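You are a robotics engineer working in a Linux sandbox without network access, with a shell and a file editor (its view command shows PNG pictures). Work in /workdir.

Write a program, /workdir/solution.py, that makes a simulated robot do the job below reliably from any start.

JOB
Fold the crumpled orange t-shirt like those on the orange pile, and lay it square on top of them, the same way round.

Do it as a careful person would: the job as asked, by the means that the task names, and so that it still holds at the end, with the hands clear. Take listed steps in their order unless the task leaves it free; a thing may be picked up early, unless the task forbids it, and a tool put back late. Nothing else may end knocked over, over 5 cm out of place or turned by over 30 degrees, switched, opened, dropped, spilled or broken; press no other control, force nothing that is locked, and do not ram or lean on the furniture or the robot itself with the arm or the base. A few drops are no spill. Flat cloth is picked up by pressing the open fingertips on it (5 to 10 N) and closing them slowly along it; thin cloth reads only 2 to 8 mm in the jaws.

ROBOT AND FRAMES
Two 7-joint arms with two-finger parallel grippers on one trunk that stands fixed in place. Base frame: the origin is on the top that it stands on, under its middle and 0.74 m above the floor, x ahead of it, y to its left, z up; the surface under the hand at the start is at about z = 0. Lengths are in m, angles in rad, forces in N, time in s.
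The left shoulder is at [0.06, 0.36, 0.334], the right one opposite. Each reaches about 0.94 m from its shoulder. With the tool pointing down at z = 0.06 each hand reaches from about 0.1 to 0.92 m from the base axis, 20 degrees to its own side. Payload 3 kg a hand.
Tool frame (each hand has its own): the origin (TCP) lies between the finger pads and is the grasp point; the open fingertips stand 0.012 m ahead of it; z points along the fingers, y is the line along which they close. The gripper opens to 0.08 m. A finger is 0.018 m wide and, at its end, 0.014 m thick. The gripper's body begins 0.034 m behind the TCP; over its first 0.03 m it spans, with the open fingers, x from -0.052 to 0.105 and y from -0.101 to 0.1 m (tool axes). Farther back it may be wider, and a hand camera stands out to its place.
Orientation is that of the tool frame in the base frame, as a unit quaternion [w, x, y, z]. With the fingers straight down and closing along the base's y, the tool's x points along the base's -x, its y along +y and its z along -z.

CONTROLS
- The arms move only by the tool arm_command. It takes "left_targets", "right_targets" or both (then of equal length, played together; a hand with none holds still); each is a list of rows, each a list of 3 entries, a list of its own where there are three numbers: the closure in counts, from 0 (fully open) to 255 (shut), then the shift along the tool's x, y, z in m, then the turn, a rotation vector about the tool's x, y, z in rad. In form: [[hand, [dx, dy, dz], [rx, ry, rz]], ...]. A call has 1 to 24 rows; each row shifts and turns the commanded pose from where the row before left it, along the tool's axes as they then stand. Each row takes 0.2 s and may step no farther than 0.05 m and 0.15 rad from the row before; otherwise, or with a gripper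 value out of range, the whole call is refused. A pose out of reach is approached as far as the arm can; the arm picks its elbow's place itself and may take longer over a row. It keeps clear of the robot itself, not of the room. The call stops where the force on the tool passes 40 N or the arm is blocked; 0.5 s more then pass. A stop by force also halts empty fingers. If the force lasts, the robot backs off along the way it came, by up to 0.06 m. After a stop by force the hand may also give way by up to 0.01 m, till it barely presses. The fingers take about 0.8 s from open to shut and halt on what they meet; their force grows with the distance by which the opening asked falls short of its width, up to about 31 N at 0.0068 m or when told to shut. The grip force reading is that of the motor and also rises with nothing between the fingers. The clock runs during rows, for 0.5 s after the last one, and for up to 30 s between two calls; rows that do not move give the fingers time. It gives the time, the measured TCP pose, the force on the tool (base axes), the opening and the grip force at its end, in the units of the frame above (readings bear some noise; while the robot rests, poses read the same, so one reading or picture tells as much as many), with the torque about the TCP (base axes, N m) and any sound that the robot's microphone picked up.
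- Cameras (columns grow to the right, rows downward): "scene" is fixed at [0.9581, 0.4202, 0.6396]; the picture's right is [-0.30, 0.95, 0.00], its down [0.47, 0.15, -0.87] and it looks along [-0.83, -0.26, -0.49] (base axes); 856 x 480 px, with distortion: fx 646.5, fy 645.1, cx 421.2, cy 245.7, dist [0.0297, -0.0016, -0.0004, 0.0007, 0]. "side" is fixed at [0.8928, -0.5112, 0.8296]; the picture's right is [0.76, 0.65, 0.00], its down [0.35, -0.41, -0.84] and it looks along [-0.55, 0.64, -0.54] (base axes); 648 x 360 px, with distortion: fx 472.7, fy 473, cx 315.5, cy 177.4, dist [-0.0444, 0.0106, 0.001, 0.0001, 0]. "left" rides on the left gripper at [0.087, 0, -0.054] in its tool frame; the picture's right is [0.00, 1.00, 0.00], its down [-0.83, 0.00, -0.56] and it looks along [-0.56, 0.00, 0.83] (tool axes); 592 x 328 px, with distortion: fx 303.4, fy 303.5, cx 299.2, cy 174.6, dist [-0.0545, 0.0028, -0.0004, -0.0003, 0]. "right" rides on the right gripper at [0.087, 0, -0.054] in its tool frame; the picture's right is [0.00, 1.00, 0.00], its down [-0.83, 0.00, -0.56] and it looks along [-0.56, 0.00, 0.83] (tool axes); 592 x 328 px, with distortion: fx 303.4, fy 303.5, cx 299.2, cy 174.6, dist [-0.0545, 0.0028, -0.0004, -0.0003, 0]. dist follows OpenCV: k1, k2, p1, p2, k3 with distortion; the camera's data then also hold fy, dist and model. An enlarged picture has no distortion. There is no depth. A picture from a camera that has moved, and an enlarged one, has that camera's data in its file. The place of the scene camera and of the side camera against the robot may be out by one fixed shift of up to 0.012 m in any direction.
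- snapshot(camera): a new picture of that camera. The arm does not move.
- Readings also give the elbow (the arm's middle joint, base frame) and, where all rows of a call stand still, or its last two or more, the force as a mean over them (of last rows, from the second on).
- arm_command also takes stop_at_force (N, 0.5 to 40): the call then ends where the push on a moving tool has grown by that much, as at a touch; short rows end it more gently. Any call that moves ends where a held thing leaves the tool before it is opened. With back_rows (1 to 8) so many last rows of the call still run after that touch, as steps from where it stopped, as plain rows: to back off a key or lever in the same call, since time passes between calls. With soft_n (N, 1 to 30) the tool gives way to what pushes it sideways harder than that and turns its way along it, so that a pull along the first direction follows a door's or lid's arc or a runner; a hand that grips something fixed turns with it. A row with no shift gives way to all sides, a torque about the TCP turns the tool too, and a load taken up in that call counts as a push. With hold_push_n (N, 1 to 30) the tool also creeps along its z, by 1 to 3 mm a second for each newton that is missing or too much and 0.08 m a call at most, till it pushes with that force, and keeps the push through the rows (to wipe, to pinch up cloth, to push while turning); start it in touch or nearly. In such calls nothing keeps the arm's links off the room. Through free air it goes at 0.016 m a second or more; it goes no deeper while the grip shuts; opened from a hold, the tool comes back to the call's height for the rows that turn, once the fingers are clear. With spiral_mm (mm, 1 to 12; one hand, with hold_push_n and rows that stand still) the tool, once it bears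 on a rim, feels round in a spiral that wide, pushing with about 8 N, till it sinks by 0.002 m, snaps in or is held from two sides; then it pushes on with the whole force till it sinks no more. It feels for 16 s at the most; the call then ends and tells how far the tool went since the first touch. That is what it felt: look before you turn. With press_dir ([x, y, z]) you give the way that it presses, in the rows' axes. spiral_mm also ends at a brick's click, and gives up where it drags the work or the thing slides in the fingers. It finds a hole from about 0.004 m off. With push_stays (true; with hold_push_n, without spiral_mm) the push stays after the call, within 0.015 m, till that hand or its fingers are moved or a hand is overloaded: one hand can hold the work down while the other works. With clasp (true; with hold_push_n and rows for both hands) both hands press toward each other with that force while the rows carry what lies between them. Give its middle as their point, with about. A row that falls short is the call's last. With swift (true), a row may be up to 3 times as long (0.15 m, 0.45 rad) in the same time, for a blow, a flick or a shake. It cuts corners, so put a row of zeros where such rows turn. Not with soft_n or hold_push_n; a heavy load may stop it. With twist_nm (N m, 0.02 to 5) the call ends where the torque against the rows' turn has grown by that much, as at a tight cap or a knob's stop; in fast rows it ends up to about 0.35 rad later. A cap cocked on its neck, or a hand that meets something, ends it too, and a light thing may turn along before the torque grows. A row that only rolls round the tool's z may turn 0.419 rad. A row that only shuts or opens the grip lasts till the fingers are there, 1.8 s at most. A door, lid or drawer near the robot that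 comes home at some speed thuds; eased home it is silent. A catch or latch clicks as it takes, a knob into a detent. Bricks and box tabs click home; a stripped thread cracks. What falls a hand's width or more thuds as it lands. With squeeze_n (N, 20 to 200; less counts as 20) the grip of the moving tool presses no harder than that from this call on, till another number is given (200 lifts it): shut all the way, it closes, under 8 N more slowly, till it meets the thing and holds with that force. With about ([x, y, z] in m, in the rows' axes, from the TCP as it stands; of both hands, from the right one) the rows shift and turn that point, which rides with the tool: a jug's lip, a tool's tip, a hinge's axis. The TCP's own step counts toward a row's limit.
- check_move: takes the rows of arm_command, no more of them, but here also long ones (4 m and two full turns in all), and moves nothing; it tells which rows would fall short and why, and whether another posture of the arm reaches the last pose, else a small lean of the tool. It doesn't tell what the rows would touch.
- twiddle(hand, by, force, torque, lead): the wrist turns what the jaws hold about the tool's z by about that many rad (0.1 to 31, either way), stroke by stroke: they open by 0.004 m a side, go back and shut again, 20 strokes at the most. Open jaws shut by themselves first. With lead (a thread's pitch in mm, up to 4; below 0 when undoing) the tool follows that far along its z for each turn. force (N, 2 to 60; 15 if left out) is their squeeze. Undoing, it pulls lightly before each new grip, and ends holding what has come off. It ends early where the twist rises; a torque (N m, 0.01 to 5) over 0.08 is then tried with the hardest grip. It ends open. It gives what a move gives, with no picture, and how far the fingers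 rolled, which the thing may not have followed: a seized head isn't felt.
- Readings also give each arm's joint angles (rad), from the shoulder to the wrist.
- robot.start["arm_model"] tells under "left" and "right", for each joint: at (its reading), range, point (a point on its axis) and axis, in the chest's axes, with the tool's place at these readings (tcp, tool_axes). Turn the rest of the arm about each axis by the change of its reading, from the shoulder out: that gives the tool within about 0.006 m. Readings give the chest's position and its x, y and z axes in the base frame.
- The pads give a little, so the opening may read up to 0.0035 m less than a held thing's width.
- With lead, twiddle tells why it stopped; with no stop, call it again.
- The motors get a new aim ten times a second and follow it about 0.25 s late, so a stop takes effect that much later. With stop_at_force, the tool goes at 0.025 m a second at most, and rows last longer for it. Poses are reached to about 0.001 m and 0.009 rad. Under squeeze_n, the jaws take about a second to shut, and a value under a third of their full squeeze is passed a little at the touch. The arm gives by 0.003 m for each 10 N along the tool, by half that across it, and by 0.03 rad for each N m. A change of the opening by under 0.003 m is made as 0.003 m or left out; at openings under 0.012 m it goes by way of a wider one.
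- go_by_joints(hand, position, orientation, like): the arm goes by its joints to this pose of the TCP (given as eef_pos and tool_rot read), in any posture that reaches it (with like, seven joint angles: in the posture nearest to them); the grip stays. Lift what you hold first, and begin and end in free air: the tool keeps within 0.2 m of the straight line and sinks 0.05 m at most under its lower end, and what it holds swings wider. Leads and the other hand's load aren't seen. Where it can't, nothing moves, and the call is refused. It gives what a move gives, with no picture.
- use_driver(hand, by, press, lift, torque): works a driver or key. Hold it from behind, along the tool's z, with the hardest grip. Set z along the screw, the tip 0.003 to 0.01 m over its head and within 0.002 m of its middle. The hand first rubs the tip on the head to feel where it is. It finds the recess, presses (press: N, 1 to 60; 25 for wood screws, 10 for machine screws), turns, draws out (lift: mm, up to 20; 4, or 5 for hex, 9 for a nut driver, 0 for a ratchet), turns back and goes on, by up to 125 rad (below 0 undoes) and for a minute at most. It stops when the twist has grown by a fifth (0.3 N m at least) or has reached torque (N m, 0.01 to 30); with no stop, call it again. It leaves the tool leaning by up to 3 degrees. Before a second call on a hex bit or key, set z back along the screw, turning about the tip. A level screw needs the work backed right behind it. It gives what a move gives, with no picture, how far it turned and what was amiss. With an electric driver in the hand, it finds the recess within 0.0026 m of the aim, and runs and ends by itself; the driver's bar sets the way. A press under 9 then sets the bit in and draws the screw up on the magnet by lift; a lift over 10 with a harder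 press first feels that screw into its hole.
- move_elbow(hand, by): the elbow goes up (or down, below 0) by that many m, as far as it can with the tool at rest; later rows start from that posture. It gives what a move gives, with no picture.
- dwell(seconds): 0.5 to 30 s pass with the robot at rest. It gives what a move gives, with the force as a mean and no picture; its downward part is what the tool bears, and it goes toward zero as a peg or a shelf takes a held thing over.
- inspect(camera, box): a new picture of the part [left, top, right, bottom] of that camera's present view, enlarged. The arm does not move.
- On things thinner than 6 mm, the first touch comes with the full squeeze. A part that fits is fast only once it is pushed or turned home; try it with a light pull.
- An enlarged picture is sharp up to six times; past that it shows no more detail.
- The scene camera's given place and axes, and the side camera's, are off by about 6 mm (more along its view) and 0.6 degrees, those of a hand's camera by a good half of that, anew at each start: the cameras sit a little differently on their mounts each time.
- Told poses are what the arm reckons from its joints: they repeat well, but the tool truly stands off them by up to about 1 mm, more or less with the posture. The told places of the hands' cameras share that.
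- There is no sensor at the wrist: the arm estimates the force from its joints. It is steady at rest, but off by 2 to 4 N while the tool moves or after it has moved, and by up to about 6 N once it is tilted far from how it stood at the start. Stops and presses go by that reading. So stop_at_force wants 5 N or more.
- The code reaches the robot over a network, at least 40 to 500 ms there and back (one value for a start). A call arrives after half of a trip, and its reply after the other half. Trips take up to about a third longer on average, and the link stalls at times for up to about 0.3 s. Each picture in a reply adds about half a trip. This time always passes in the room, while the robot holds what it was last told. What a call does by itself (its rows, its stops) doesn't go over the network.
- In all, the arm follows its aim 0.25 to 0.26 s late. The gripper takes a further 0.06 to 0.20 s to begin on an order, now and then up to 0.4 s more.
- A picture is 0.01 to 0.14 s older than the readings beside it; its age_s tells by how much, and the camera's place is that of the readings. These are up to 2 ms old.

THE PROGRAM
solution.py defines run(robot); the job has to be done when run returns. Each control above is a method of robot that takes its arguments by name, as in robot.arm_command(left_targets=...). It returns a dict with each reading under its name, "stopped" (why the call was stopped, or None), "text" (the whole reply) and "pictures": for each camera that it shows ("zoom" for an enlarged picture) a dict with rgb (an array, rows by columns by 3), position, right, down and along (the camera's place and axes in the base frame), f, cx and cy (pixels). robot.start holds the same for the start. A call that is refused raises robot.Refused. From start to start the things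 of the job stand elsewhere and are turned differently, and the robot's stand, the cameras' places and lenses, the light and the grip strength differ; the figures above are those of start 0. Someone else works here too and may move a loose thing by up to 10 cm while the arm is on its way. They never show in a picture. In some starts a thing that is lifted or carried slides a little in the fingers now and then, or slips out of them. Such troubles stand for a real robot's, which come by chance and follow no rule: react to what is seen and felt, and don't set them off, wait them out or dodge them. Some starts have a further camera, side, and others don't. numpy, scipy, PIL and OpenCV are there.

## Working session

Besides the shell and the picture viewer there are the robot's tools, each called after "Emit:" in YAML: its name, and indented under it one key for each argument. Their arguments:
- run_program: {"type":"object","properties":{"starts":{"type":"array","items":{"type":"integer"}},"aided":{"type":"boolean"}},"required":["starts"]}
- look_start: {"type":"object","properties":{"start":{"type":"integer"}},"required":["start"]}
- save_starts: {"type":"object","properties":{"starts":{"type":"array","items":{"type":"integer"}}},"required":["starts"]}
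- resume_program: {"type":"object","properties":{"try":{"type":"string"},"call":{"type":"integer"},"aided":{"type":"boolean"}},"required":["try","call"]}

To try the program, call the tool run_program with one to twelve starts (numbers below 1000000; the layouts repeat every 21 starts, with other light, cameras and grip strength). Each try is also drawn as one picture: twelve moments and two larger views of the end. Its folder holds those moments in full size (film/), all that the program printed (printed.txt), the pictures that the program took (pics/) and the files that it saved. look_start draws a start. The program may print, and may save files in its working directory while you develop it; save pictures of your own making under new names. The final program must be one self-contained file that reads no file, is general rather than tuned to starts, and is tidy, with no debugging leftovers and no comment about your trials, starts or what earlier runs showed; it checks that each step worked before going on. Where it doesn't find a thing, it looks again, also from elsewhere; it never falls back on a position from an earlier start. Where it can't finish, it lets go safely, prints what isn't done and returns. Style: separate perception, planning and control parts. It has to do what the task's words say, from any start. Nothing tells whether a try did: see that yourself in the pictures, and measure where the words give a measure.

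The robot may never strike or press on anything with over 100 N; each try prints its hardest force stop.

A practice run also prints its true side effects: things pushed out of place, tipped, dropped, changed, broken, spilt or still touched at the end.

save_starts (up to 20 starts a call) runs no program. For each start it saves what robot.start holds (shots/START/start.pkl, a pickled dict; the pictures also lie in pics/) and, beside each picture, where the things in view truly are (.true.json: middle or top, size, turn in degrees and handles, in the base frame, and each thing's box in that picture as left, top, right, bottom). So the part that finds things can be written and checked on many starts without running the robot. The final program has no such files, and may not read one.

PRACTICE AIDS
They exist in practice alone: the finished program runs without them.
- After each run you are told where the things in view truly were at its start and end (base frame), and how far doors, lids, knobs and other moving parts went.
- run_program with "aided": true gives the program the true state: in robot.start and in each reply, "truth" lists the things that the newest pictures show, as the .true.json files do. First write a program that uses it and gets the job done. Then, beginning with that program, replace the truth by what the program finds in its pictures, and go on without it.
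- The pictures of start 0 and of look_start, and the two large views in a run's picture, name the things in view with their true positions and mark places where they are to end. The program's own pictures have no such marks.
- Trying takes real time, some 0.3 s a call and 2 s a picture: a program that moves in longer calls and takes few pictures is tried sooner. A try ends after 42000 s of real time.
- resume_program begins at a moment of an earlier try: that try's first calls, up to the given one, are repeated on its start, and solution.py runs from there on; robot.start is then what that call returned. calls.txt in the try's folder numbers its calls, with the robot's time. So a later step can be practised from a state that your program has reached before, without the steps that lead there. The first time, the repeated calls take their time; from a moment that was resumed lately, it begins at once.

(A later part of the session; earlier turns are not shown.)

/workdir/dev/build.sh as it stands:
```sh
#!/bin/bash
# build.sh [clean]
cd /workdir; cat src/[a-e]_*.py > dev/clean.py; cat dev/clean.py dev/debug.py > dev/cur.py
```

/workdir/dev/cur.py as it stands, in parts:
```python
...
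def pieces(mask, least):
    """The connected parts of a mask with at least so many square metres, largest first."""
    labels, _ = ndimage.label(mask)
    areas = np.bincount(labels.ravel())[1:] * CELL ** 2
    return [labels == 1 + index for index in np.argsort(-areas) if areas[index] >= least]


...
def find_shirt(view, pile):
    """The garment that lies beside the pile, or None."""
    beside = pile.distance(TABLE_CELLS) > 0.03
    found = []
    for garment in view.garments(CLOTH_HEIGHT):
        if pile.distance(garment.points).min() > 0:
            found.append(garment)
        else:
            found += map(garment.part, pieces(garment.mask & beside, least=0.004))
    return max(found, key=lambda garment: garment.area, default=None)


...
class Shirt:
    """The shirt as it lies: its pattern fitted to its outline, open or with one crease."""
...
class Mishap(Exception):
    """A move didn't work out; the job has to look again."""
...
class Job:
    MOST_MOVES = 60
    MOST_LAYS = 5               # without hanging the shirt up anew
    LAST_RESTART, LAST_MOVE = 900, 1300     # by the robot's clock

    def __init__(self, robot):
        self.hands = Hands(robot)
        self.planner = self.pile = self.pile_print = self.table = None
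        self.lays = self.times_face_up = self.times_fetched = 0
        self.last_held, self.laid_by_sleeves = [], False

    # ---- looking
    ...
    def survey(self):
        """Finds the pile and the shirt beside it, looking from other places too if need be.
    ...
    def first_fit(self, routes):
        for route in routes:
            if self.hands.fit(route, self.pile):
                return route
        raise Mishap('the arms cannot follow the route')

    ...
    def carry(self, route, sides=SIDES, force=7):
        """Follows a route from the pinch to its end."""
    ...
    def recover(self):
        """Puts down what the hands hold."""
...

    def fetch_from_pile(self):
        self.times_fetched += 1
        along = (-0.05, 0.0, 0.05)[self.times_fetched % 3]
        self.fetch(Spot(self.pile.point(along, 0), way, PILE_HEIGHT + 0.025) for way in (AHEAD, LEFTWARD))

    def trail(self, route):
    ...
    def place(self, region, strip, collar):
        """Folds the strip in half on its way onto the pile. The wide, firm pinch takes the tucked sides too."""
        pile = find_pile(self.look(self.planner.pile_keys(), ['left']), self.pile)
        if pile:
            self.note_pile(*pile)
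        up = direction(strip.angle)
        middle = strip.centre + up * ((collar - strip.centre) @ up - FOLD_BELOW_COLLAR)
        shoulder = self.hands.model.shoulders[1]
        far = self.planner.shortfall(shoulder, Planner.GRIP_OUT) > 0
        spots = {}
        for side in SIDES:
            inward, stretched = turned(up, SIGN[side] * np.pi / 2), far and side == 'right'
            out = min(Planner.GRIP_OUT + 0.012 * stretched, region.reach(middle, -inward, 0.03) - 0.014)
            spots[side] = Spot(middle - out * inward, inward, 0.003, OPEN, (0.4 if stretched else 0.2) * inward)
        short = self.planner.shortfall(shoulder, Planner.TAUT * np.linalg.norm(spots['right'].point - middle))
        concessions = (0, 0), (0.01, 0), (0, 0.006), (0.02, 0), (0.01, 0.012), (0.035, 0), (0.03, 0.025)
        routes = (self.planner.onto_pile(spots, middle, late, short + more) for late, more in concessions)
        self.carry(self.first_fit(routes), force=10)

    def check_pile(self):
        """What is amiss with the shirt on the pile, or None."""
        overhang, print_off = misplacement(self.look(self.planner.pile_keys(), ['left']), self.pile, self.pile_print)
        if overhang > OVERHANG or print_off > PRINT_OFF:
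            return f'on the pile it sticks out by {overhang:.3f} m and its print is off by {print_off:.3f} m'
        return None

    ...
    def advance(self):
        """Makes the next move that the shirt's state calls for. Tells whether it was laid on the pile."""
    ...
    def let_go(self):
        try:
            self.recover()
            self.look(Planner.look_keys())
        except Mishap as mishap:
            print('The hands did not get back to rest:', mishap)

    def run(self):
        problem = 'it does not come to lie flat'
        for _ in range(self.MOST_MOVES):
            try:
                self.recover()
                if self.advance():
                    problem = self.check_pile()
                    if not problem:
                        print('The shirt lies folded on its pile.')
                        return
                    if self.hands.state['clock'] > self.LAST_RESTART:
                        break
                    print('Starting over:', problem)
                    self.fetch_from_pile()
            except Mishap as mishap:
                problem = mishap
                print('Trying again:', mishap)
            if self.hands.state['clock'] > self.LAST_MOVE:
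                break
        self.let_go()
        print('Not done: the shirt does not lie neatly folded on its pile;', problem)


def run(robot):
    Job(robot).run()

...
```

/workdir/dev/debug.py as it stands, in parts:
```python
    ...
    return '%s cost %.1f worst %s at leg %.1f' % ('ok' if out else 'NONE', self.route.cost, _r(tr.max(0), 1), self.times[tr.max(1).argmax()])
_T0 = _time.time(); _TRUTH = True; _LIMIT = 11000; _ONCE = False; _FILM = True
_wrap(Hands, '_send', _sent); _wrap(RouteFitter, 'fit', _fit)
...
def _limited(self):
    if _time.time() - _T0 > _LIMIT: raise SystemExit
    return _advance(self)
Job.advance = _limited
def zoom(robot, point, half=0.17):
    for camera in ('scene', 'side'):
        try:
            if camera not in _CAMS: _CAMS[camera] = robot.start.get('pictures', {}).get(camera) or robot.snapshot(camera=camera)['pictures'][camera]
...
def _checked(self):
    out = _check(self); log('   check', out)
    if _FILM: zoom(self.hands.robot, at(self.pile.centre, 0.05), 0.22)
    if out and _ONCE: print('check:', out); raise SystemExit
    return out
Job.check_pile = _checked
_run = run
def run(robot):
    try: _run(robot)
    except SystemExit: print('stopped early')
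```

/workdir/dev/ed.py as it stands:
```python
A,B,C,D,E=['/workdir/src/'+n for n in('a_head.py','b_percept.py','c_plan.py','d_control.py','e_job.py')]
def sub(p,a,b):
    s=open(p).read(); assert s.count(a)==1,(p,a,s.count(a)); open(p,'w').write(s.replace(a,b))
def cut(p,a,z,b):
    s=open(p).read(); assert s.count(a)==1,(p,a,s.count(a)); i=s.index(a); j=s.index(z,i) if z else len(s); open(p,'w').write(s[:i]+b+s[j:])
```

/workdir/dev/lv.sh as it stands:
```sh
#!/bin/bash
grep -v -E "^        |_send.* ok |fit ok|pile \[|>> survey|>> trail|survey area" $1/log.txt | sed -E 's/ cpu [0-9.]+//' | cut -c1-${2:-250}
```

View /workdir/local/flat/2/film.png

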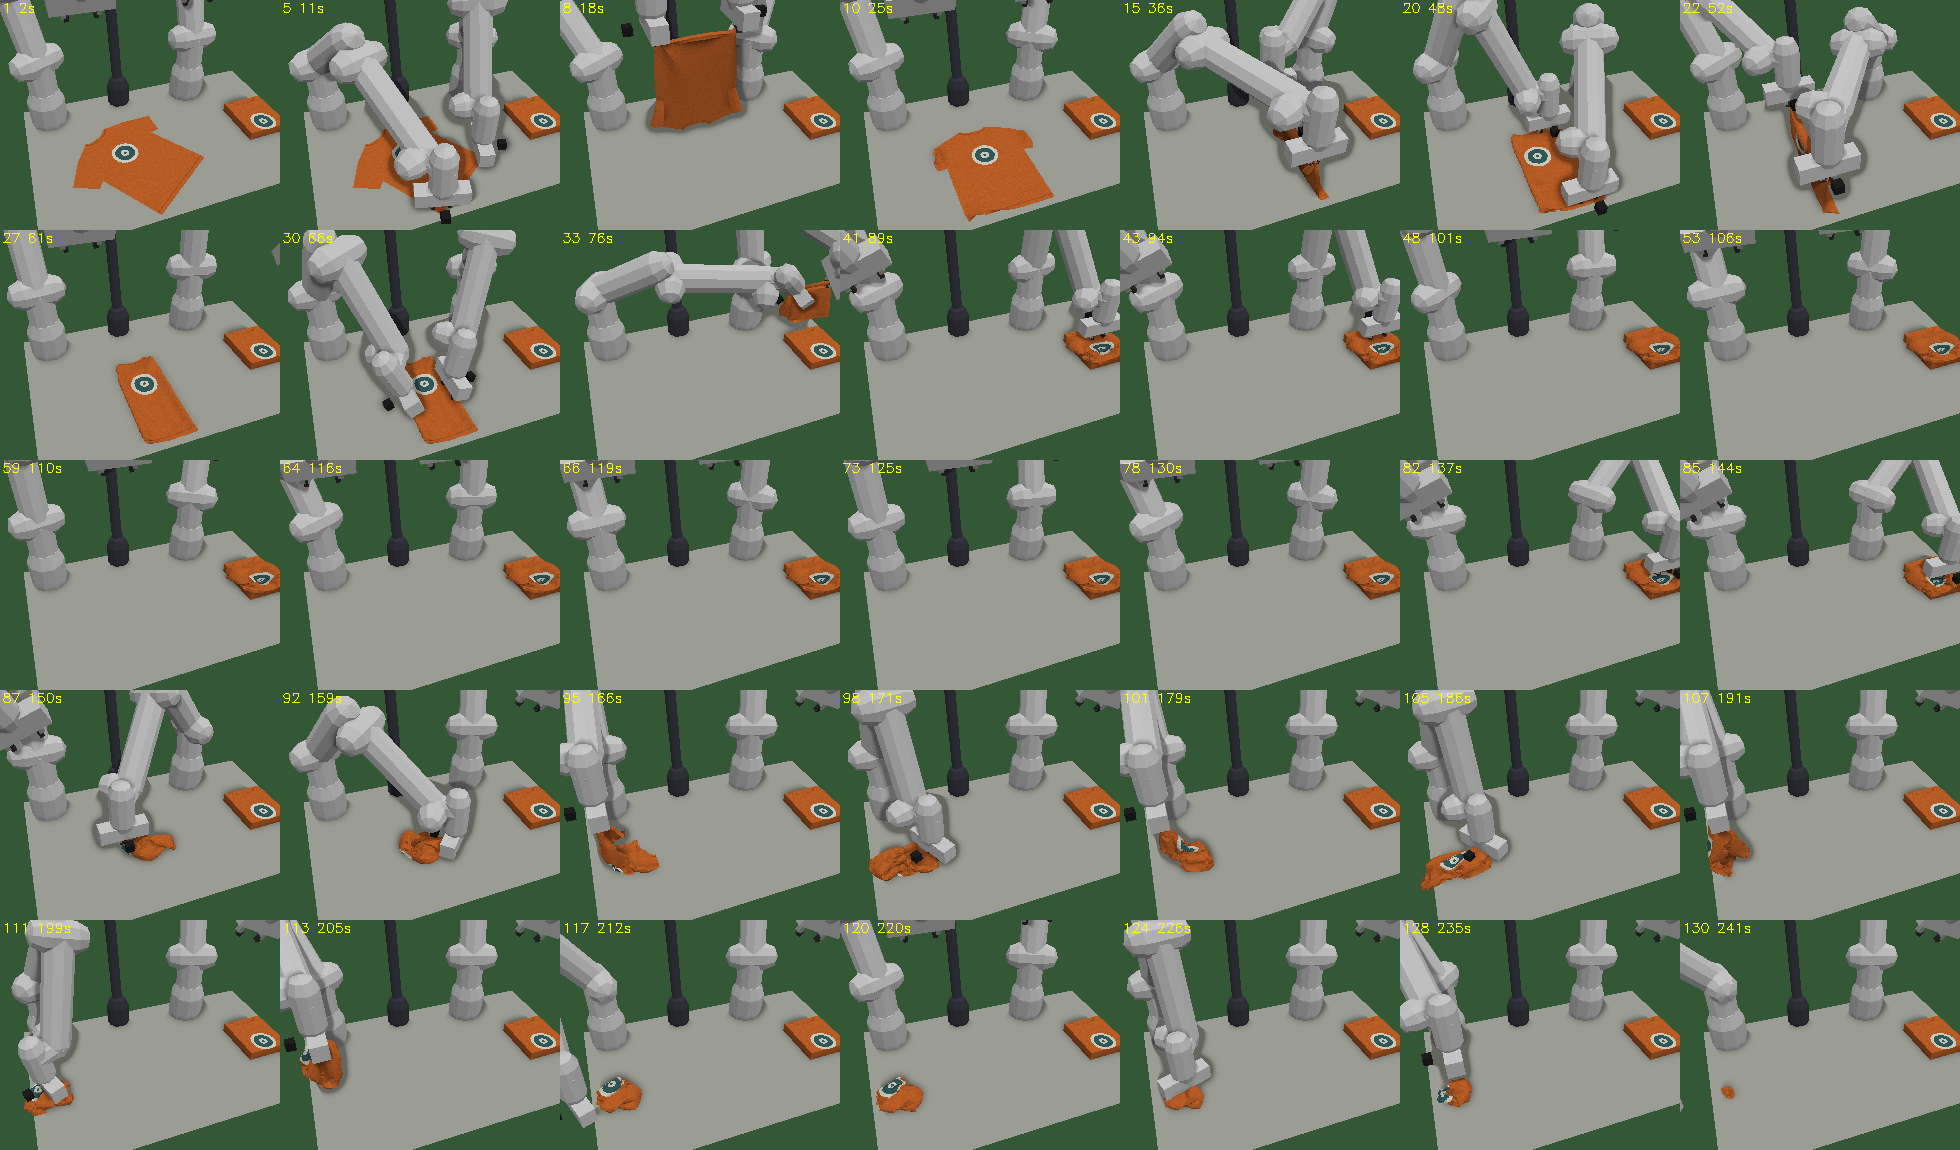

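```bash
cd /workdir; cat local/flat/2/printed.txt | head -20; grep -n -i "table" dev/mock.py | head -20; sed -n 1,200p dev/mock.py | grep -n -i "pile" | head
```

```text
Starting over: on the pile it sticks out by 0.032 m and its print is off by 0.012 m
Trying again: the left hand holds no cloth
Trying again: the arms cannot follow the route
Trying again: the arms cannot follow the route
Trying again: the right hand holds no cloth
tate = self.robot.arm_command(**targets, **options)
                 ~~~~~~~~~~~~~~~~~~~~~~^^^^^^^^^^^^^^^^^^^^^^
  File "/workdir/dev/mock.py", line 173, in arm_command
    s.begin(); stopped=None; short=False; F0={k:s.H[k]['F'].copy() for k in rows}
    ~~~~~~~^^
  File "/workdir/dev/mock.py", line 162, in begin
    if s.c.x[:,2].max()<-.3 or np.ptp(s.c.x[:,:3],axis=0).max()<.08 or s.t>400: raise RuntimeError('shirt lost or time up')
                                                                                ^^^^^^^^^^^^^^^^^^^^^^^^^^^^^^^^^^^^^^^^^^^
RuntimeError: shirt lost or time up

52:        px,py=PILES[seed%21]; s.pile=np.array([px,py]); s.pile_yaw=np.radians(1); s.table=(px-0.43,px+0.37,py-1.06,py+0.14)
92:        tb=s.table; on=(G[:,0]>tb[0])&(G[:,0]<tb[1])&(G[:,1]>tb[2])&(G[:,1]<tb[3]); im=np.where(on[:,None],[155.,157,148],[52.,88,54]); depth=np.where(on,d,3.)
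124:        c=s.c; tb=s.table; B=[box([(tb[0]+tb[1])/2,(tb[2]+tb[3])/2,-.02],np.eye(3),[(tb[1]-tb[0])/2,(tb[3]-tb[2])/2,.02],.0015,c.mu_table),
156:        tb=s.table
8:PILES=[(.32,.53),(.37,.48),(.37,.58),(.37,.38),(.32,.38),(.32,.48),(.37,.38),(.37,.48),(.37,.48),(.37,.38),(.32,.38),(.32,.33),(.37,.43),(.37,.58),(.37,.48),(.37,.38),(.37,.38),(.37,.38),(.37,.38),(.37,.38),(.27,.53)]
52:        px,py=PILES[seed%21]; s.pile=np.array([px,py]); s.pile_yaw=np.radians(1); s.table=(px-0.43,px+0.37,py-1.06,py+0.14)
82:        PR=Rot.from_euler('z',s.pile_yaw).as_matrix(); ms.append(boxmesh(np.r_[s.pile,.0205],PR,[.116,.1,.0205],6)+((186,94,38),))
97:        pl=(pt==len(ms)-1)&(N[:,2]>.9); r=((V[t[pl]]*b[pl][...,None]).sum(1)-np.r_[s.pile,0])@PR
125:           box(np.r_[s.pile,.0205],Rot.from_euler('z',s.pile_yaw).as_matrix(),[.108,.094,.0125],.009,.6),box([0,0,.3],np.eye(3),[0.005,0.005,.3],.045,.3)]
158:        return .041 if (abs(p[:2]-s.pile)<[.122,.1075]).all() else .0005
```

```bash
cd /workdir; PYTHONPATH=dev python3 - <<'EOF'
from ed import *
sub(B,"pieces(garment.mask & beside, least=0.004)","pieces(garment.mask & beside, least=0.015)")
sub(E,"""        self.last_held, self.laid_by_sleeves = [], False
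""","""        self.last_held = []
        self.laid_by_sleeves = self.taken_to_pile = False
""")
sub(E,"""    def fetch_from_pile(self):
        self.times_fetched += 1
""","""    def fetch_from_pile(self):
        if not self.taken_to_pile:
            raise Mishap('the shirt is not to be seen')
        self.times_fetched += 1
""")
sub(E,"""        self.carry(self.first_fit(routes), force=10)
""","""        self.taken_to_pile = True
        self.carry(self.first_fit(routes), force=10)
""")
sub(E,"""    MOST_MOVES = 60
""","""    MOST_MOVES = 60
    MOST_MISHAPS = 8            # one after the other
""")
cut(E,"    def run(self):","def run(robot):",'''    def run(self):
        problem, mishaps = 'it does not come to lie flat', 0
        for _ in range(self.MOST_MOVES):
            try:
                self.recover()
                if self.advance():
                    problem = self.check_pile()
                    if not problem:
                        print('The shirt lies folded on its pile.')
                        return
                    if self.hands.state['clock'] > self.LAST_RESTART:
                        break
                    print('Starting over:', problem)
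                    self.fetch_from_pile()
                mishaps = 0
            except Mishap as mishap:
                problem, mishaps = mishap, mishaps + 1
                print('Setback:', mishap)
            if mishaps >= self.MOST_MISHAPS or self.hands.state['clock'] > self.LAST_MOVE:
                break
        self.let_go()
        print('Not done: the shirt does not lie neatly folded on its pile;', problem)


''')
EOF
python3 - <<'EOF'
p='/workdir/dev/debug.py'; s=open(p).read()
s=s.replace("""    if out and _ONCE: print('check:', out); raise SystemExit
    return out""","""    if out and _ONCE: print('check:', out); raise SystemExit
    if _RESTART:
        print('check:', out); self.forced = 0
        return 'forced'
    return out""")
s=s.replace("""    if _time.time() - _T0 > _LIMIT: raise SystemExit
""","""    if _time.time() - _T0 > _LIMIT: raise SystemExit
    if hasattr(self, 'forced'):
        self.forced += 1
        if self.forced > 1 and self.laid_by_sleeves is not None and getattr(self, 'untangled', 0):
            g = self.survey(); g and Shirt(g, False); raise SystemExit
""")
s=s.replace("_ONCE = False;","_ONCE = False; _RESTART = True;")
s=s.replace("_run = run\n","""_untangle = Job.untangle
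def _untangled(self, *a):
    _untangle(self, *a)
    if hasattr(self, 'forced'): self.untangled = 1
Job.untangle = _untangled
_run = run
""")
s=s.replace("_LIMIT = 11000","_LIMIT = 8000")
open(p,'w').write(s)
EOF
dev/build.sh; cp dev/cur.py solution.py; cp dev/cur.py dev/solution_022.py; rm -rf dev/src_022; cp -r src dev/src_022; (time python3 dev/runlocal.py 3 -o /workdir/local/flat -k "dict(bendk=.006,layers=1,h=.014,flat=(.42,-.05,2.2,True))") 2>&1 | tail -5;  dev/lv.sh local/flat/3 150 | tail -22; cat local/flat/3/printed.txt
```

```text
3 sim 300s busy 261s real 177s {'ok': False, 'edges': [12, -9, 8, 39], 'neck': [-107, 24], 'top': 0.0, 'zmax': 0.095} warn 0 | Not done: the shirt does not lie neatly folded on its pile; the left hand holds no cloth 

real	2m57.888s
user	2m56.351s
sys	0m1.368s
   _send 5 rows t=154.0 real=78 SHORT None {'hold_push_n': 7}
   _send 5 rows t=159.4 real=81 SHORT None {'hold_push_n': 10}
   survey nothing
>> fetch t=173.5
   _send 5 rows t=181.2 real=98 SHORT None {'hold_push_n': 7}
   _send 5 rows t=186.6 real=102 SHORT None {'hold_push_n': 10}
   survey nothing
>> fetch t=200.4
   _send 5 rows t=208.7 real=117 SHORT None {'hold_push_n': 7}
   _send 5 rows t=214.1 real=119 SHORT None {'hold_push_n': 10}
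   survey nothing
>> fetch t=228.3
   _send 5 rows t=236.1 real=136 SHORT None {'hold_push_n': 7}
   _send 5 rows t=241.4 real=138 SHORT None {'hold_push_n': 10}
   survey nothing
>> fetch t=255.4
   _send 5 rows t=262.8 real=152 SHORT None {'hold_push_n': 7}
   _send 5 rows t=268.2 real=155 SHORT None {'hold_push_n': 10}
   survey nothing
>> fetch t=282.0
   _send 5 rows t=289.5 real=169 SHORT None {'hold_push_n': 7}
   _send 5 rows t=294.9 real=172 SHORT None {'hold_push_n': 10}
check: on the pile it sticks out by 0.029 m and its print is off by 0.013 m
Starting over: forced
Setback: the left hand holds no cloth
Setback: the left hand holds no cloth
Setback: the left hand holds no cloth
Setback: the left hand holds no cloth
Setback: the left hand holds no cloth
Setback: the left hand holds no cloth
Setback: the left hand holds no cloth
Setback: the left hand holds no cloth
Not done: the shirt does not lie neatly folded on its pile; the left hand holds no cloth
```

Emit:
run_program:
  starts: [25,28,30,33,36,38]
  aided: true

```text
start 25: the program ran to its end; ended at 274 s after 96 calls; force stops 0; side effects: none; picture: runs/022_start25/film.png
truly, at the start (base frame, m): orange t-shirt middle [0.304, -0.042, 0.032], its own corners (two of the hem, then the upper outer ends) [[0.279, 0.014, 0.002], [0.299, -0.059, 0.001], [0.255, -0.143, 0.007], [0.229, -0.052, 0.013]], the middle of its top edge [0.25, -0.151, 0.004], 19% lying open
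truly, at the end (base frame, m): orange t-shirt middle [0.497, -0.114, 0.008], its own corners (two of the hem, then the upper outer ends) [[0.298, -0.269, 0.01], [0.339, 0.031, 0.002], [0.606, 0.153, 0.015], [0.616, -0.301, 0.037]], the middle of its top edge [0.509, -0.103, 0.024], 60% lying open
truly, parts that move: shrink tunnel roller turns from 0 (shut) to 360 (open) degrees: 0 at the start, 0 to 0 on the way, 0 at the end; shrink tunnel roller turns from 0 (shut) to 360 (open) degrees: 0 at the start, 0 to 0 on the way, 0 at the end; shrink tunnel roller turns from 0 (shut) to 360 (open) degrees: 0 at the start, 0 to 0 on the way, 0 at the end; shrink tunnel roller turns from 0 (shut) to 360 (open) degrees: 0 at the start, 0 to 0 on the way, 0 at the end; shrink tunnel roller turns from 0 (shut) to 360 (open) degrees: 0 at the start, 0 to 0 on the way, 0 at the end
check: None
Starting over: forced
stopped early

start 28: the program ran to its end; ended at 246 s after 92 calls; force stops 0; side effects: none; picture: runs/022_start28/film.png
truly, at the start (base frame, m): orange t-shirt middle [0.393, 0.106, 0.032], its own corners (two of the hem, then the upper outer ends) [[0.371, 0.164, 0.002], [0.387, 0.09, 0.001], [0.338, 0.008, 0.007], [0.317, 0.101, 0.013]], the middle of its top edge [0.332, 0.0, 0.004], 19% lying open; folded orange t-shirt middle [0.369, 0.478, 0.031], turned 91.0 degrees; folded orange t-shirt middle [0.371, 0.486, 0.01], turned 89.0 degrees
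truly, at the end (base frame, m): orange t-shirt middle [0.376, 0.479, 0.055], its own corners (two of the hem, then the upper outer ends) [[0.264, 0.401, 0.049], [0.264, 0.524, 0.046], [0.321, 0.451, 0.06], [0.331, 0.495, 0.047]], the middle of its top edge [0.26, 0.481, 0.043], 28% lying open
truly, parts that move: shrink tunnel roller turns from 0 (shut) to 360 (open) degrees: 0 at the start, 0 to 0 on the way, 0 at the end; shrink tunnel roller turns from 0 (shut) to 360 (open) degrees: 0 at the start, 0 to 0 on the way, 0 at the end; shrink tunnel roller turns from 0 (shut) to 360 (open) degrees: 0 at the start, 0 to 0 on the way, 0 at the end; shrink tunnel roller turns from 0 (shut) to 360 (open) degrees: 0 at the start, 0 to 0 on the way, 0 at the end; shrink tunnel roller turns from 0 (shut) to 360 (open) degrees: 0 at the start, 0 to 0 on the way, 0 at the end
check: None
Starting over: forced
Setback: the left hand holds no cloth
Setback: the arms cannot follow the route
Setback: the arms cannot follow the route
Setback: the arms cannot follow the route
Setback: the arms cannot follow the route
Setback: the arms cannot follow the route
Setback: the arms cannot follow the route
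Setback: the arms cannot follow the route
Not done: the shirt does not lie neatly folded on its pile; the arms cannot follow the route

start 30: the program ran to its end; ended at 362 s after 130 calls; force stops 0; side effects: none; picture: runs/022_start30/film.png
truly, at the start (base frame, m): orange t-shirt middle [0.315, -0.044, 0.032], its own corners (two of the hem, then the upper outer ends) [[0.274, 0.002, 0.002], [0.315, -0.062, 0.001], [0.297, -0.155, 0.007], [0.246, -0.075, 0.013]], the middle of its top edge [0.295, -0.164, 0.004], 19% lying open; folded orange t-shirt middle [0.369, 0.378, 0.031], turned 91.0 degrees; folded orange t-shirt middle [0.371, 0.386, 0.01], turned 89.0 degrees
truly, at the end (base frame, m): orange t-shirt middle [0.538, -0.104, 0.01], its own corners (two of the hem, then the upper outer ends) [[0.627, 0.2, 0.007], [0.372, 0.025, 0.002], [0.495, -0.262, 0.001], [0.403, -0.088, 0.007]], the middle of its top edge [0.595, -0.279, 0.025], 49% lying open
truly, parts that move: shrink tunnel roller turns from 0 (shut) to 360 (open) degrees: 0 at the start, 0 to 0 on the way, 0 at the end; shrink tunnel roller turns from 0 (shut) to 360 (open) degrees: 0 at the start, 0 to 0 on the way, 0 at the end; shrink tunnel roller turns from 0 (shut) to 360 (open) degrees: 0 at the start, 0 to 0 on the way, 0 at the end; shrink tunnel roller turns from 0 (shut) to 360 (open) degrees: 0 at the start, 0 to 0 on the way, 0 at the end; shrink tunnel roller turns from 0 (shut) to 360 (open) degrees: 0 at the start, 0 to 0 on the way, 0 at the end
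check: None
Starting over: forced
stopped early

start 33: the program ran to its end; ended at 242 s after 87 calls; force stops 0; side effects: none; picture: runs/022_start33/film.png
truly, at the start (base frame, m): orange t-shirt middle [0.402, -0.006, 0.032], its own corners (two of the hem, then the upper outer ends) [[0.367, 0.044, 0.002], [0.4, -0.024, 0.001], [0.373, -0.115, 0.007], [0.331, -0.03, 0.013]], the middle of its top edge [0.37, -0.124, 0.004], 19% lying open; folded orange t-shirt middle [0.369, 0.428, 0.031], turned 91.0 degrees; folded orange t-shirt middle [0.371, 0.436, 0.01], turned 89.0 degrees
truly, at the end (base frame, m): orange t-shirt middle [0.376, 0.434, 0.053], its own corners (two of the hem, then the upper outer ends) [[0.251, 0.352, 0.054], [0.258, 0.474, 0.049], [0.311, 0.42, 0.056], [0.34, 0.472, 0.05]], the middle of its top edge [0.26, 0.426, 0.049], 29% lying open
truly, parts that move: shrink tunnel roller turns from 0 (shut) to 360 (open) degrees: 0 at the start, 0 to 0 on the way, 0 at the end; shrink tunnel roller turns from 0 (shut) to 360 (open) degrees: 0 at the start, 0 to 0 on the way, 0 at the end; shrink tunnel roller turns from 0 (shut) to 360 (open) degrees: 0 at the start, 0 to 0 on the way, 0 at the end; shrink tunnel roller turns from 0 (shut) to 360 (open) degrees: 0 at the start, 0 to 0 on the way, 0 at the end; shrink tunnel roller turns from 0 (shut) to 360 (open) degrees: 0 at the start, 0 to 0 on the way, 0 at the end
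check: None
Starting over: forced
Setback: the left hand holds no cloth
Setback: the arms cannot follow the route
Setback: the arms cannot follow the route
Setback: the arms cannot follow the route
Setback: the arms cannot follow the route
Setback: the arms cannot follow the route
Setback: the arms cannot follow the route
Setback: the arms cannot follow the route
Not done: the shirt does not lie neatly folded on its pile; the arms cannot follow the route

start 36: the program ran to its end; ended at 326 s after 107 calls; force stops 0; side effects: none; picture: runs/022_start36/film.png
truly, at the start (base frame, m): orange t-shirt middle [0.372, 0.026, 0.032], its own corners (two of the hem, then the upper outer ends) [[0.327, 0.067, 0.002], [0.374, 0.009, 0.001], [0.368, -0.087, 0.007], [0.308, -0.013, 0.013]], the middle of its top edge [0.367, -0.096, 0.004], 19% lying open; folded orange t-shirt middle [0.369, 0.378, 0.031], turned 91.0 degrees; folded orange t-shirt middle [0.371, 0.386, 0.01], turned 89.0 degrees
truly, at the end (base frame, m): orange t-shirt middle [0.528, -0.078, 0.006], its own corners (two of the hem, then the upper outer ends) [[0.607, 0.234, 0.004], [0.451, -0.021, 0.002], [0.624, -0.349, 0.021], [0.312, 0.025, 0.001]], the middle of its top edge [0.431, -0.233, 0.002], 59% lying open
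truly, parts that move: shrink tunnel roller turns from 0 (shut) to 360 (open) degrees: 0 at the start, 0 to 0 on the way, 0 at the end; shrink tunnel roller turns from 0 (shut) to 360 (open) degrees: 0 at the start, 0 to 0 on the way, 0 at the end; shrink tunnel roller turns from 0 (shut) to 360 (open) degrees: 0 at the start, 0 to 0 on the way, 0 at the end; shrink tunnel roller turns from 0 (shut) to 360 (open) degrees: 0 at the start, 0 to 0 on the way, 0 at the end
check: None
Starting over: forced
stopped early

start 38: the program ran to its end; ended at 302 s after 99 calls; force stops 0; side effects: none; picture: runs/022_start38/film.png
truly, at the start (base frame, m): orange t-shirt middle [0.295, 0.027, 0.032], its own corners (two of the hem, then the upper outer ends) [[0.257, 0.076, 0.002], [0.295, 0.01, 0.001], [0.273, -0.083, 0.007], [0.225, -0.001, 0.013]], the middle of its top edge [0.27, -0.092, 0.004], 19% lying open
truly, at the end (base frame, m): orange t-shirt middle [0.499, -0.031, 0.006], its own corners (two of the hem, then the upper outer ends) [[0.393, -0.208, 0.002], [0.365, 0.115, 0.002], [0.601, 0.233, 0.006], [0.626, -0.29, 0.011]], the middle of its top edge [0.522, -0.033, 0.006], 63% lying open
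truly, parts that move: shrink tunnel roller turns from 0 (shut) to 360 (open) degrees: 0 at the start, 0 to 0 on the way, 0 at the end; shrink tunnel roller turns from 0 (shut) to 360 (open) degrees: 0 at the start, 0 to 0 on the way, 0 at the end; shrink tunnel roller turns from 0 (shut) to 360 (open) degrees: 0 at the start, 0 to 0 on the way, 0 at the end; shrink tunnel roller turns from 0 (shut) to 360 (open) degrees: 0 at the start, 0 to 0 on the way, 0 at the end; shrink tunnel roller turns from 0 (shut) to 360 (open) degrees: 0 at the start, 0 to 0 on the way, 0 at the end
check: None
Starting over: forced
stopped early
```

```bash
cd /workdir; for s in 25 28 30 33 36 38; do echo == $s; dev/lv.sh runs/022_start$s 150 | grep -v "tuck middle\|stretch short by 0.000\|>> tuck t"; done
```

```text
== 25
>> untangle t=1.6
   trail length 0.486 tail [0.355, -0.199]
   trail length 0.492 tail [0.452, -0.186]
   spread {'left': [0.452, -0.186]} 0.55 [[0.26, -0.09], [0.61, -0.09]]
   __init__ area 0.69 open 0 misfit 2.2 uneven 10 left -1 teal 0.97 lie [0.51, -0.23, 5.34, 0.91, 0.12, 0.0, 0.0, -0.0] [('h', 1, [0.612, -0.376], 0.0
>> lay_again t=73.7
   spread {'left': [0.618, 0.181], 'right': [0.312, -0.211]} 0.47 [[0.71, -0.06], [0.32, -0.06]]
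   __init__ area 0.79 open 1 misfit 8.9 uneven 58 left 1 teal 0.40 lie [0.7, -0.07, 1.58, 0.0, 1.0, 0.03, 0.0, 0.0] [('h', 1, [0.668, 0.098], 1.4), ('
>> lay_again t=94.3
   spread {'left': [0.652, 0.083], 'right': [0.66, -0.229]} 0.312 [[0.16, -0.04], [0.66, -0.04]]
   __init__ area 0.89 open 1 misfit 0.2 uneven 4 left 1 teal 0.98 lie [0.68, -0.05, 1.53, 0.0, 1.0, 0.03, 0.0, 0.0] [('h', 1, [0.662, 0.116], 1.0), ('
>> tuck_sides t=121.2
   tuck_sides strip [0.448, -0.04] 177.3 [0.472, 0.187] out 0.009 widths [[97, 97], [94, 95], [90, 92], [91, 89], [93, 89]]
>> place t=168.8
   onto_pile {'left': [0.449, 0.035], 'right': [0.442, -0.115]} [0.0, 0.0]
   TOP edges out (near, right, far, left) [0.008, 0.006, 0.002, 0.002] print [-0.006, -0.003] 0.003928
   check None
zoom failed 412 is not a number from 0 to 360
>> fetch t=200.8
   _send 5 rows t=206.9 real=4045 SHORT None {'hold_push_n': 7}
>> untangle t=220.4
   trail length 0.456 tail [0.391, -0.221]
   trail length 0.473 tail [0.48, -0.211]
   spread {'left': [0.48, -0.211]} 0.55 [[0.26, -0.09], [0.61, -0.09]]
   _send 4 rows t=265.1 real=5176 SHORT stopped in row 3 (right hand): the force on the tool changed by as much as was asked; the  {'stop_at_force': 5
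   stretch short by 0.107
   __init__ area 0.61 open 0 misfit 3.6 uneven 1 left -1 teal 0.00 lie [0.32, -0.12, 4.71, 1.56, 0.29, 0.06, -0.02, 0.05] [('h', 1, [0.306, -0.268], 1
== 28
>> untangle t=2.5
   trail length 0.461 tail [0.374, -0.158]
   trail length 0.486 tail [0.441, -0.129]
   spread {'left': [0.441, -0.129]} 0.55 [[0.26, 0.0], [0.61, 0.0]]
   __init__ area 0.66 open 0 misfit 2.1 uneven 4 left -1 teal 0.89 lie [0.51, -0.15, 5.38, 0.92, 0.12, 0.02, -0.0, -0.0] [('h', 1, [0.62, -0.294], 0.3
>> lay_again t=71.9
   spread {'left': [0.61, 0.258], 'right': [0.331, -0.148]} 0.47 [[0.72, 0.0], [0.32, 0.0]]
   __init__ area 0.75 open 0 misfit 3.8 uneven 1 left 1 teal 0.78 lie [0.67, -0.01, 1.57, 1.58, 0.35, 0.03, 0.01, 0.01] [('h', 1, [0.672, 0.154], 0.3)
>> lay_again t=97.5
   spread {'left': [0.654, 0.141], 'right': [0.662, -0.165]} 0.312 [[0.19, 0.0], [0.69, 0.0]]
   __init__ area 0.88 open 1 misfit 0.3 uneven 5 left 1 teal 0.93 lie [0.71, -0.01, 1.52, 0.0, 1.0, 0.03, 0.0, 0.0] [('h', 1, [0.69, 0.15], 0.9), ('h'
>> tuck_sides t=133.3
   tuck_sides strip [0.478, -0.004] 178.6 [0.468, 0.19] out 0.011 widths [[100, 101], [96, 96], [87, 94], [85, 90], [97, 88]]
>> place t=180.5
   onto_pile {'left': [0.48, 0.07], 'right': [0.476, -0.079]} [0.0, 0.0]
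   TOP edges out (near, right, far, left) [0.01, 0.01, 0.003, 0.011] print [-0.007, 0.01] 0.003676
   check None
>> fetch t=212.5
   _send 5 rows t=224.2 real=4510 SHORT None {'hold_push_n': 7}
>> untangle t=235.6
>> fetch t=235.6
>> untangle t=235.6
>> fetch t=235.6
>> untangle t=235.6
>> fetch t=235.6
>> untangle t=235.6
>> fetch t=235.6
>> untangle t=235.6
>> fetch t=235.6
>> untangle t=235.6
>> fetch t=235.6
>> untangle t=235.6
>> fetch t=235.6
== 30
>> untangle t=1.6
   trail length 0.497 tail [0.361, -0.138]
   trail length 0.525 tail [0.395, -0.106]
   spread {'left': [0.395, -0.106]} 0.55 [[0.26, -0.04], [0.61, -0.04]]
>> untangle t=59.1
   trail length 0.474 tail [0.375, -0.159]
   trail length 0.468 tail [0.478, -0.168]
   spread {'left': [0.478, -0.168]} 0.55 [[0.26, -0.04], [0.61, -0.04]]
   __init__ area 0.63 open 0 misfit 2.8 uneven 11 left -1 teal 0.64 lie [0.51, -0.19, 5.38, 0.89, 0.1, 0.03, 0.0, -0.07] [('h', 1, [0.62, -0.34], 0.1)
>> lay_again t=118.0
   spread {'left': [0.609, 0.205], 'right': [0.329, -0.19]} 0.47 [[0.72, -0.01], [0.32, -0.01]]
   __init__ area 0.77 open 0 misfit 4.6 uneven -2 left 1 teal 0.71 lie [0.68, -0.02, 1.59, 1.58, 0.36, 0.03, 0.0, 0.0] [('h', 1, [0.672, 0.148], 1.9),
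>> lay_again t=141.9
   spread {'left': [0.658, 0.131], 'right': [0.673, -0.177]} 0.312 [[0.19, 0.0], [0.69, 0.0]]
   __init__ area 0.91 open 1 misfit 0.3 uneven 3 left 1 teal 0.91 lie [0.71, 0.01, 1.56, 0.0, 1.0, 0.03, 0.0, 0.0] [('h', 1, [0.718, 0.168], 0.2), ('h
>> tuck_sides t=167.7
   tuck_sides strip [0.479, 0.001] 180.0 [0.479, 0.189] out 0.010 widths [[95, 102], [93, 94], [89, 90], [91, 88], [95, 88]]
>> place t=208.9
   onto_pile {'left': [0.474, 0.076], 'right': [0.474, -0.074]} [0.0, 0.0]
   TOP edges out (near, right, far, left) [0.003, 0.003, 0.008, 0.017] print [-0.002, 0.024] 0.003712
   check None
>> fetch t=242.1
   _send 5 rows t=256.3 real=4992 SHORT None {'hold_push_n': 10}
>> untangle t=266.3
   trail length 0.415 tail [0.412, -0.217]
   trail length 0.410 tail [0.399, -0.223]
   trail length 0.431 tail [0.395, -0.201]
   trail length 0.443 tail [0.479, -0.196]
   spread {'left': [0.479, -0.196]} 0.55 [[0.26, -0.05], [0.61, -0.05]]
   _send 4 rows t=355.1 real=6486 SHORT stopped in row 4 (left hand): the force on the tool changed by as much as was asked; the c {'stop_at_force': 5
   stretch short by 0.060
   __init__ area 0.48 open 0 misfit 3.0 uneven 5 left 1 teal 0.00 lie [0.54, 0.13, 3.7, 2.53, 0.1, 0.09, 0.02, 0.01] [('h', 1, [0.372, 0.022], 2.0), (
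== 33
>> untangle t=2.5
   trail length 0.488 tail [0.38, -0.131]
   trail length 0.463 tail [0.506, -0.163]
   spread {'left': [0.506, -0.163]} 0.55 [[0.26, 0.0], [0.61, 0.0]]
   __init__ area 0.65 open 0 misfit 2.2 uneven 13 left -1 teal 0.13 lie [0.52, -0.14, 5.47, 0.86, 0.1, 0.02, 0.0, -0.0] [('h', 1, [0.632, -0.26], 0.2)
>> lay_again t=64.7
   spread {'left': [0.604, 0.278], 'right': [0.322, -0.119]} 0.47 [[0.72, 0.0], [0.32, 0.0]]
   __init__ area 0.81 open 1 misfit 7.1 uneven 64 left 1 teal 0.41 lie [0.71, -0.0, 1.6, 0.0, 1.0, 0.03, 0.0, 0.0] [('h', 1, [0.67, 0.16], 2.0), ('h',
>> lay_again t=92.7
   spread {'left': [0.653, 0.146], 'right': [0.665, -0.162]} 0.312 [[0.19, 0.0], [0.69, 0.0]]
   __init__ area 0.88 open 1 misfit 0.2 uneven 3 left 1 teal 0.87 lie [0.71, 0.0, 1.56, 0.0, 1.0, 0.03, 0.0, 0.0] [('h', 1, [0.706, 0.162], 0.4), ('h'
>> tuck_sides t=118.7
   tuck_sides strip [0.478, -0.002] 180.0 [0.472, 0.187] out 0.012 widths [[97, 103], [95, 97], [91, 91], [89, 86], [91, 83]]
>> place t=169.4
   onto_pile {'left': [0.472, 0.073], 'right': [0.472, -0.077]} [0.0, 0.0]
   TOP edges out (near, right, far, left) [0.01, 0.011, 0.007, 0.019] print [0.001, 0.013] 0.003508
   check None
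>> fetch t=206.8
>> untangle t=227.7
>> fetch t=227.7
>> untangle t=227.7
>> fetch t=227.7
>> untangle t=227.7
>> fetch t=227.7
>> untangle t=227.7
>> fetch t=227.7
>> untangle t=227.7
>> fetch t=227.7
>> untangle t=227.7
>> fetch t=227.7
>> untangle t=227.7
>> fetch t=227.7
== 36
>> untangle t=1.8
   trail length 0.473 tail [0.375, -0.165]
   trail length 0.496 tail [0.539, -0.161]
   spread {'left': [0.539, -0.161]} 0.55 [[0.26, -0.05], [0.61, -0.05]]
   __init__ area 0.67 open 0 misfit 1.9 uneven 7 left -1 teal 0.35 lie [0.51, -0.2, 5.42, 0.88, 0.11, 0.01, 0.0, -0.02] [('h', 1, [0.62, -0.342], 0.0)
>> lay_again t=72.3
   spread {'left': [0.609, 0.209], 'right': [0.313, -0.181]} 0.47 [[0.72, -0.02], [0.32, -0.02]]
   __init__ area 0.79 open 1 misfit 8.3 uneven 57 left 1 teal 0.36 lie [0.71, -0.01, 1.62, 0.0, 1.0, 0.03, 0.0, 0.0] [('h', 1, [0.67, 0.148], 0.8), ('
>> lay_again t=97.5
   spread {'left': [0.653, 0.133], 'right': [0.668, -0.175]} 0.312 [[0.19, 0.0], [0.69, 0.0]]
   __init__ area 0.91 open 1 misfit 0.3 uneven 4 left 1 teal 0.92 lie [0.71, 0.0, 1.57, 0.0, 1.0, 0.03, 0.0, 0.0] [('h', 1, [0.704, 0.162], 0.9), ('h'
>> tuck_sides t=127.8
   tuck_sides strip [0.476, -0.013] 178.9 [0.475, 0.187] out 0.008 widths [[99, 94], [95, 96], [89, 92], [91, 88], [91, 88]]
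>> place t=173.3
   onto_pile {'left': [0.475, 0.062], 'right': [0.472, -0.088]} [0.0, 0.0]
   TOP edges out (near, right, far, left) [0.004, 0.016, 0.004, 0.012] print [-0.003, 0.015] 0.0038559999999999996
   check None
>> fetch t=211.2
   _send 5 rows t=218.7 real=4113 SHORT None {'hold_push_n': 7}
>> untangle t=227.3
   trail length 0.399 tail [0.489, -0.249]
   trail length 0.416 tail [0.427, -0.221]
   trail length 0.387 tail [0.454, -0.253]
   trail length 0.473 tail [0.446, -0.165]
   spread {'left': [0.446, -0.165]} 0.55 [[0.26, -0.05], [0.61, -0.05]]
   __init__ area 0.60 open 0 misfit 1.3 uneven 3 left 1 teal 0.00 lie [0.49, 0.07, 4.06, 2.27, 0.12, 0.03, -0.0, -0.07] [('h', 1, [0.336, -0.082], 18.
== 38
>> untangle t=2.4
   trail length 0.471 tail [0.354, -0.167]
   trail length 0.524 tail [0.458, -0.109]
   spread {'left': [0.458, -0.109]} 0.55 [[0.26, -0.04], [0.61, -0.04]]
   __init__ area 0.67 open 0 misfit 2.0 uneven 12 left -1 teal 0.92 lie [0.49, -0.19, 5.36, 0.89, 0.12, 0.01, 0.01, -0.02] [('h', 1, [0.598, -0.328], 
>> lay_again t=67.4
   spread {'left': [0.607, 0.223], 'right': [0.303, -0.168]} 0.47 [[0.72, -0.01], [0.32, -0.01]]
   __init__ area 0.77 open 0 misfit 3.8 uneven -3 left 1 teal 0.80 lie [0.67, -0.02, 1.57, 1.59, 0.36, 0.0, 0.01, 0.02] [('h', 1, [0.676, 0.146], 0.6)
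>> lay_again t=91.3
   spread {'left': [0.659, 0.133], 'right': [0.668, -0.175]} 0.312 [[0.19, 0.0], [0.69, 0.0]]
   __init__ area 0.89 open 1 misfit 0.2 uneven 2 left 1 teal 0.96 lie [0.71, 0.01, 1.58, 0.0, 1.0, 0.03, 0.0, 0.0] [('h', 1, [0.69, 0.176], 0.3), ('h'
>> tuck_sides t=118.6
   tuck_sides strip [0.482, 0.006] 181.6 [0.473, 0.188] out 0.009 widths [[95, 99], [93, 96], [90, 93], [93, 88], [97, 86]]
>> place t=168.2
   onto_pile {'left': [0.477, 0.08], 'right': [0.481, -0.07]} [0.0, 0.0]
   TOP edges out (near, right, far, left) [0.012, 0.006, 0.001, 0.009] print [-0.006, 0.008] 0.003868
   check None
>> fetch t=213.7
   _send 5 rows t=221.1 real=4407 SHORT None {'hold_push_n': 7}
   _send 5 rows t=227.7 real=4590 SHORT None {'hold_push_n': 10}
>> untangle t=236.4
   trail length 0.368 tail [0.387, -0.264]
   trail length 0.527 tail [0.393, -0.104]
   spread {'left': [0.393, -0.104]} 0.55 [[0.26, -0.04], [0.61, -0.04]]
   _send 3 rows t=285.1 real=5577 SHORT stopped in row 3 (right hand): the force on the tool changed by as much as was asked; the  {'stop_at_force': 5
   stretch short by 0.019
   __init__ area 0.64 open 0 misfit 2.4 uneven 2 left -1 teal 0.00 lie [0.32, -0.04, 4.76, 1.57, 0.29, 0.04, 0.0, 0.0] [('h', 1, [0.336, -0.214], 0.4)
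```

```bash
cd /workdir; python3 dev/pk.py runs/022_start25 runs/022_start28 runs/022_start30 runs/022_start33 runs/022_start36 runs/022_start38
```

```text
022_start25 pile [0.32  0.328] 0.0 [0.232 0.208] left [95, 103, 99, 93, 93] right [107, 107, 103, 99, 99] near [111, 122, 105, 113, 113] far [115, 115, 115, 113, 111]
022_start28 pile [0.368 0.477] 1.1 [0.23  0.207] left [112, 112, 109, 102, 101] right [111, 109, 102, 94, 96] near [114, 122, 105, 114, 107] far [115, 113, 116, 115, 112]
022_start30 pile [0.376 0.384] 2.1 [0.232 0.208] left [119, 119, 116, 110, 102] right [106, 106, 100, 95, 91] near [112, 109, 105, 113, 108] far [123, 122, 122, 120, 119]
022_start33 pile [0.371 0.43 ] 1.1 [0.228 0.206] left [117, 119, 112, 103, 96] right [112, 108, 101, 92, 93] near [111, 121, 106, 115, 118] far [114, 116, 117, 118, 117]
022_start36 pile [0.373 0.379] 0.0 [0.23  0.206] left [110, 112, 106, 100, 98] right [108, 108, 106, 92, 94] near [110, 108, 106, 114, 106] far [113, 117, 117, 114, 117]
022_start38 pile [0.368 0.382] 1.1 [0.23  0.209] left [111, 111, 108, 103, 94] right [108, 106, 101, 94, 97] near [114, 120, 111, 126, 117] far [111, 113, 114, 115, 114]
```

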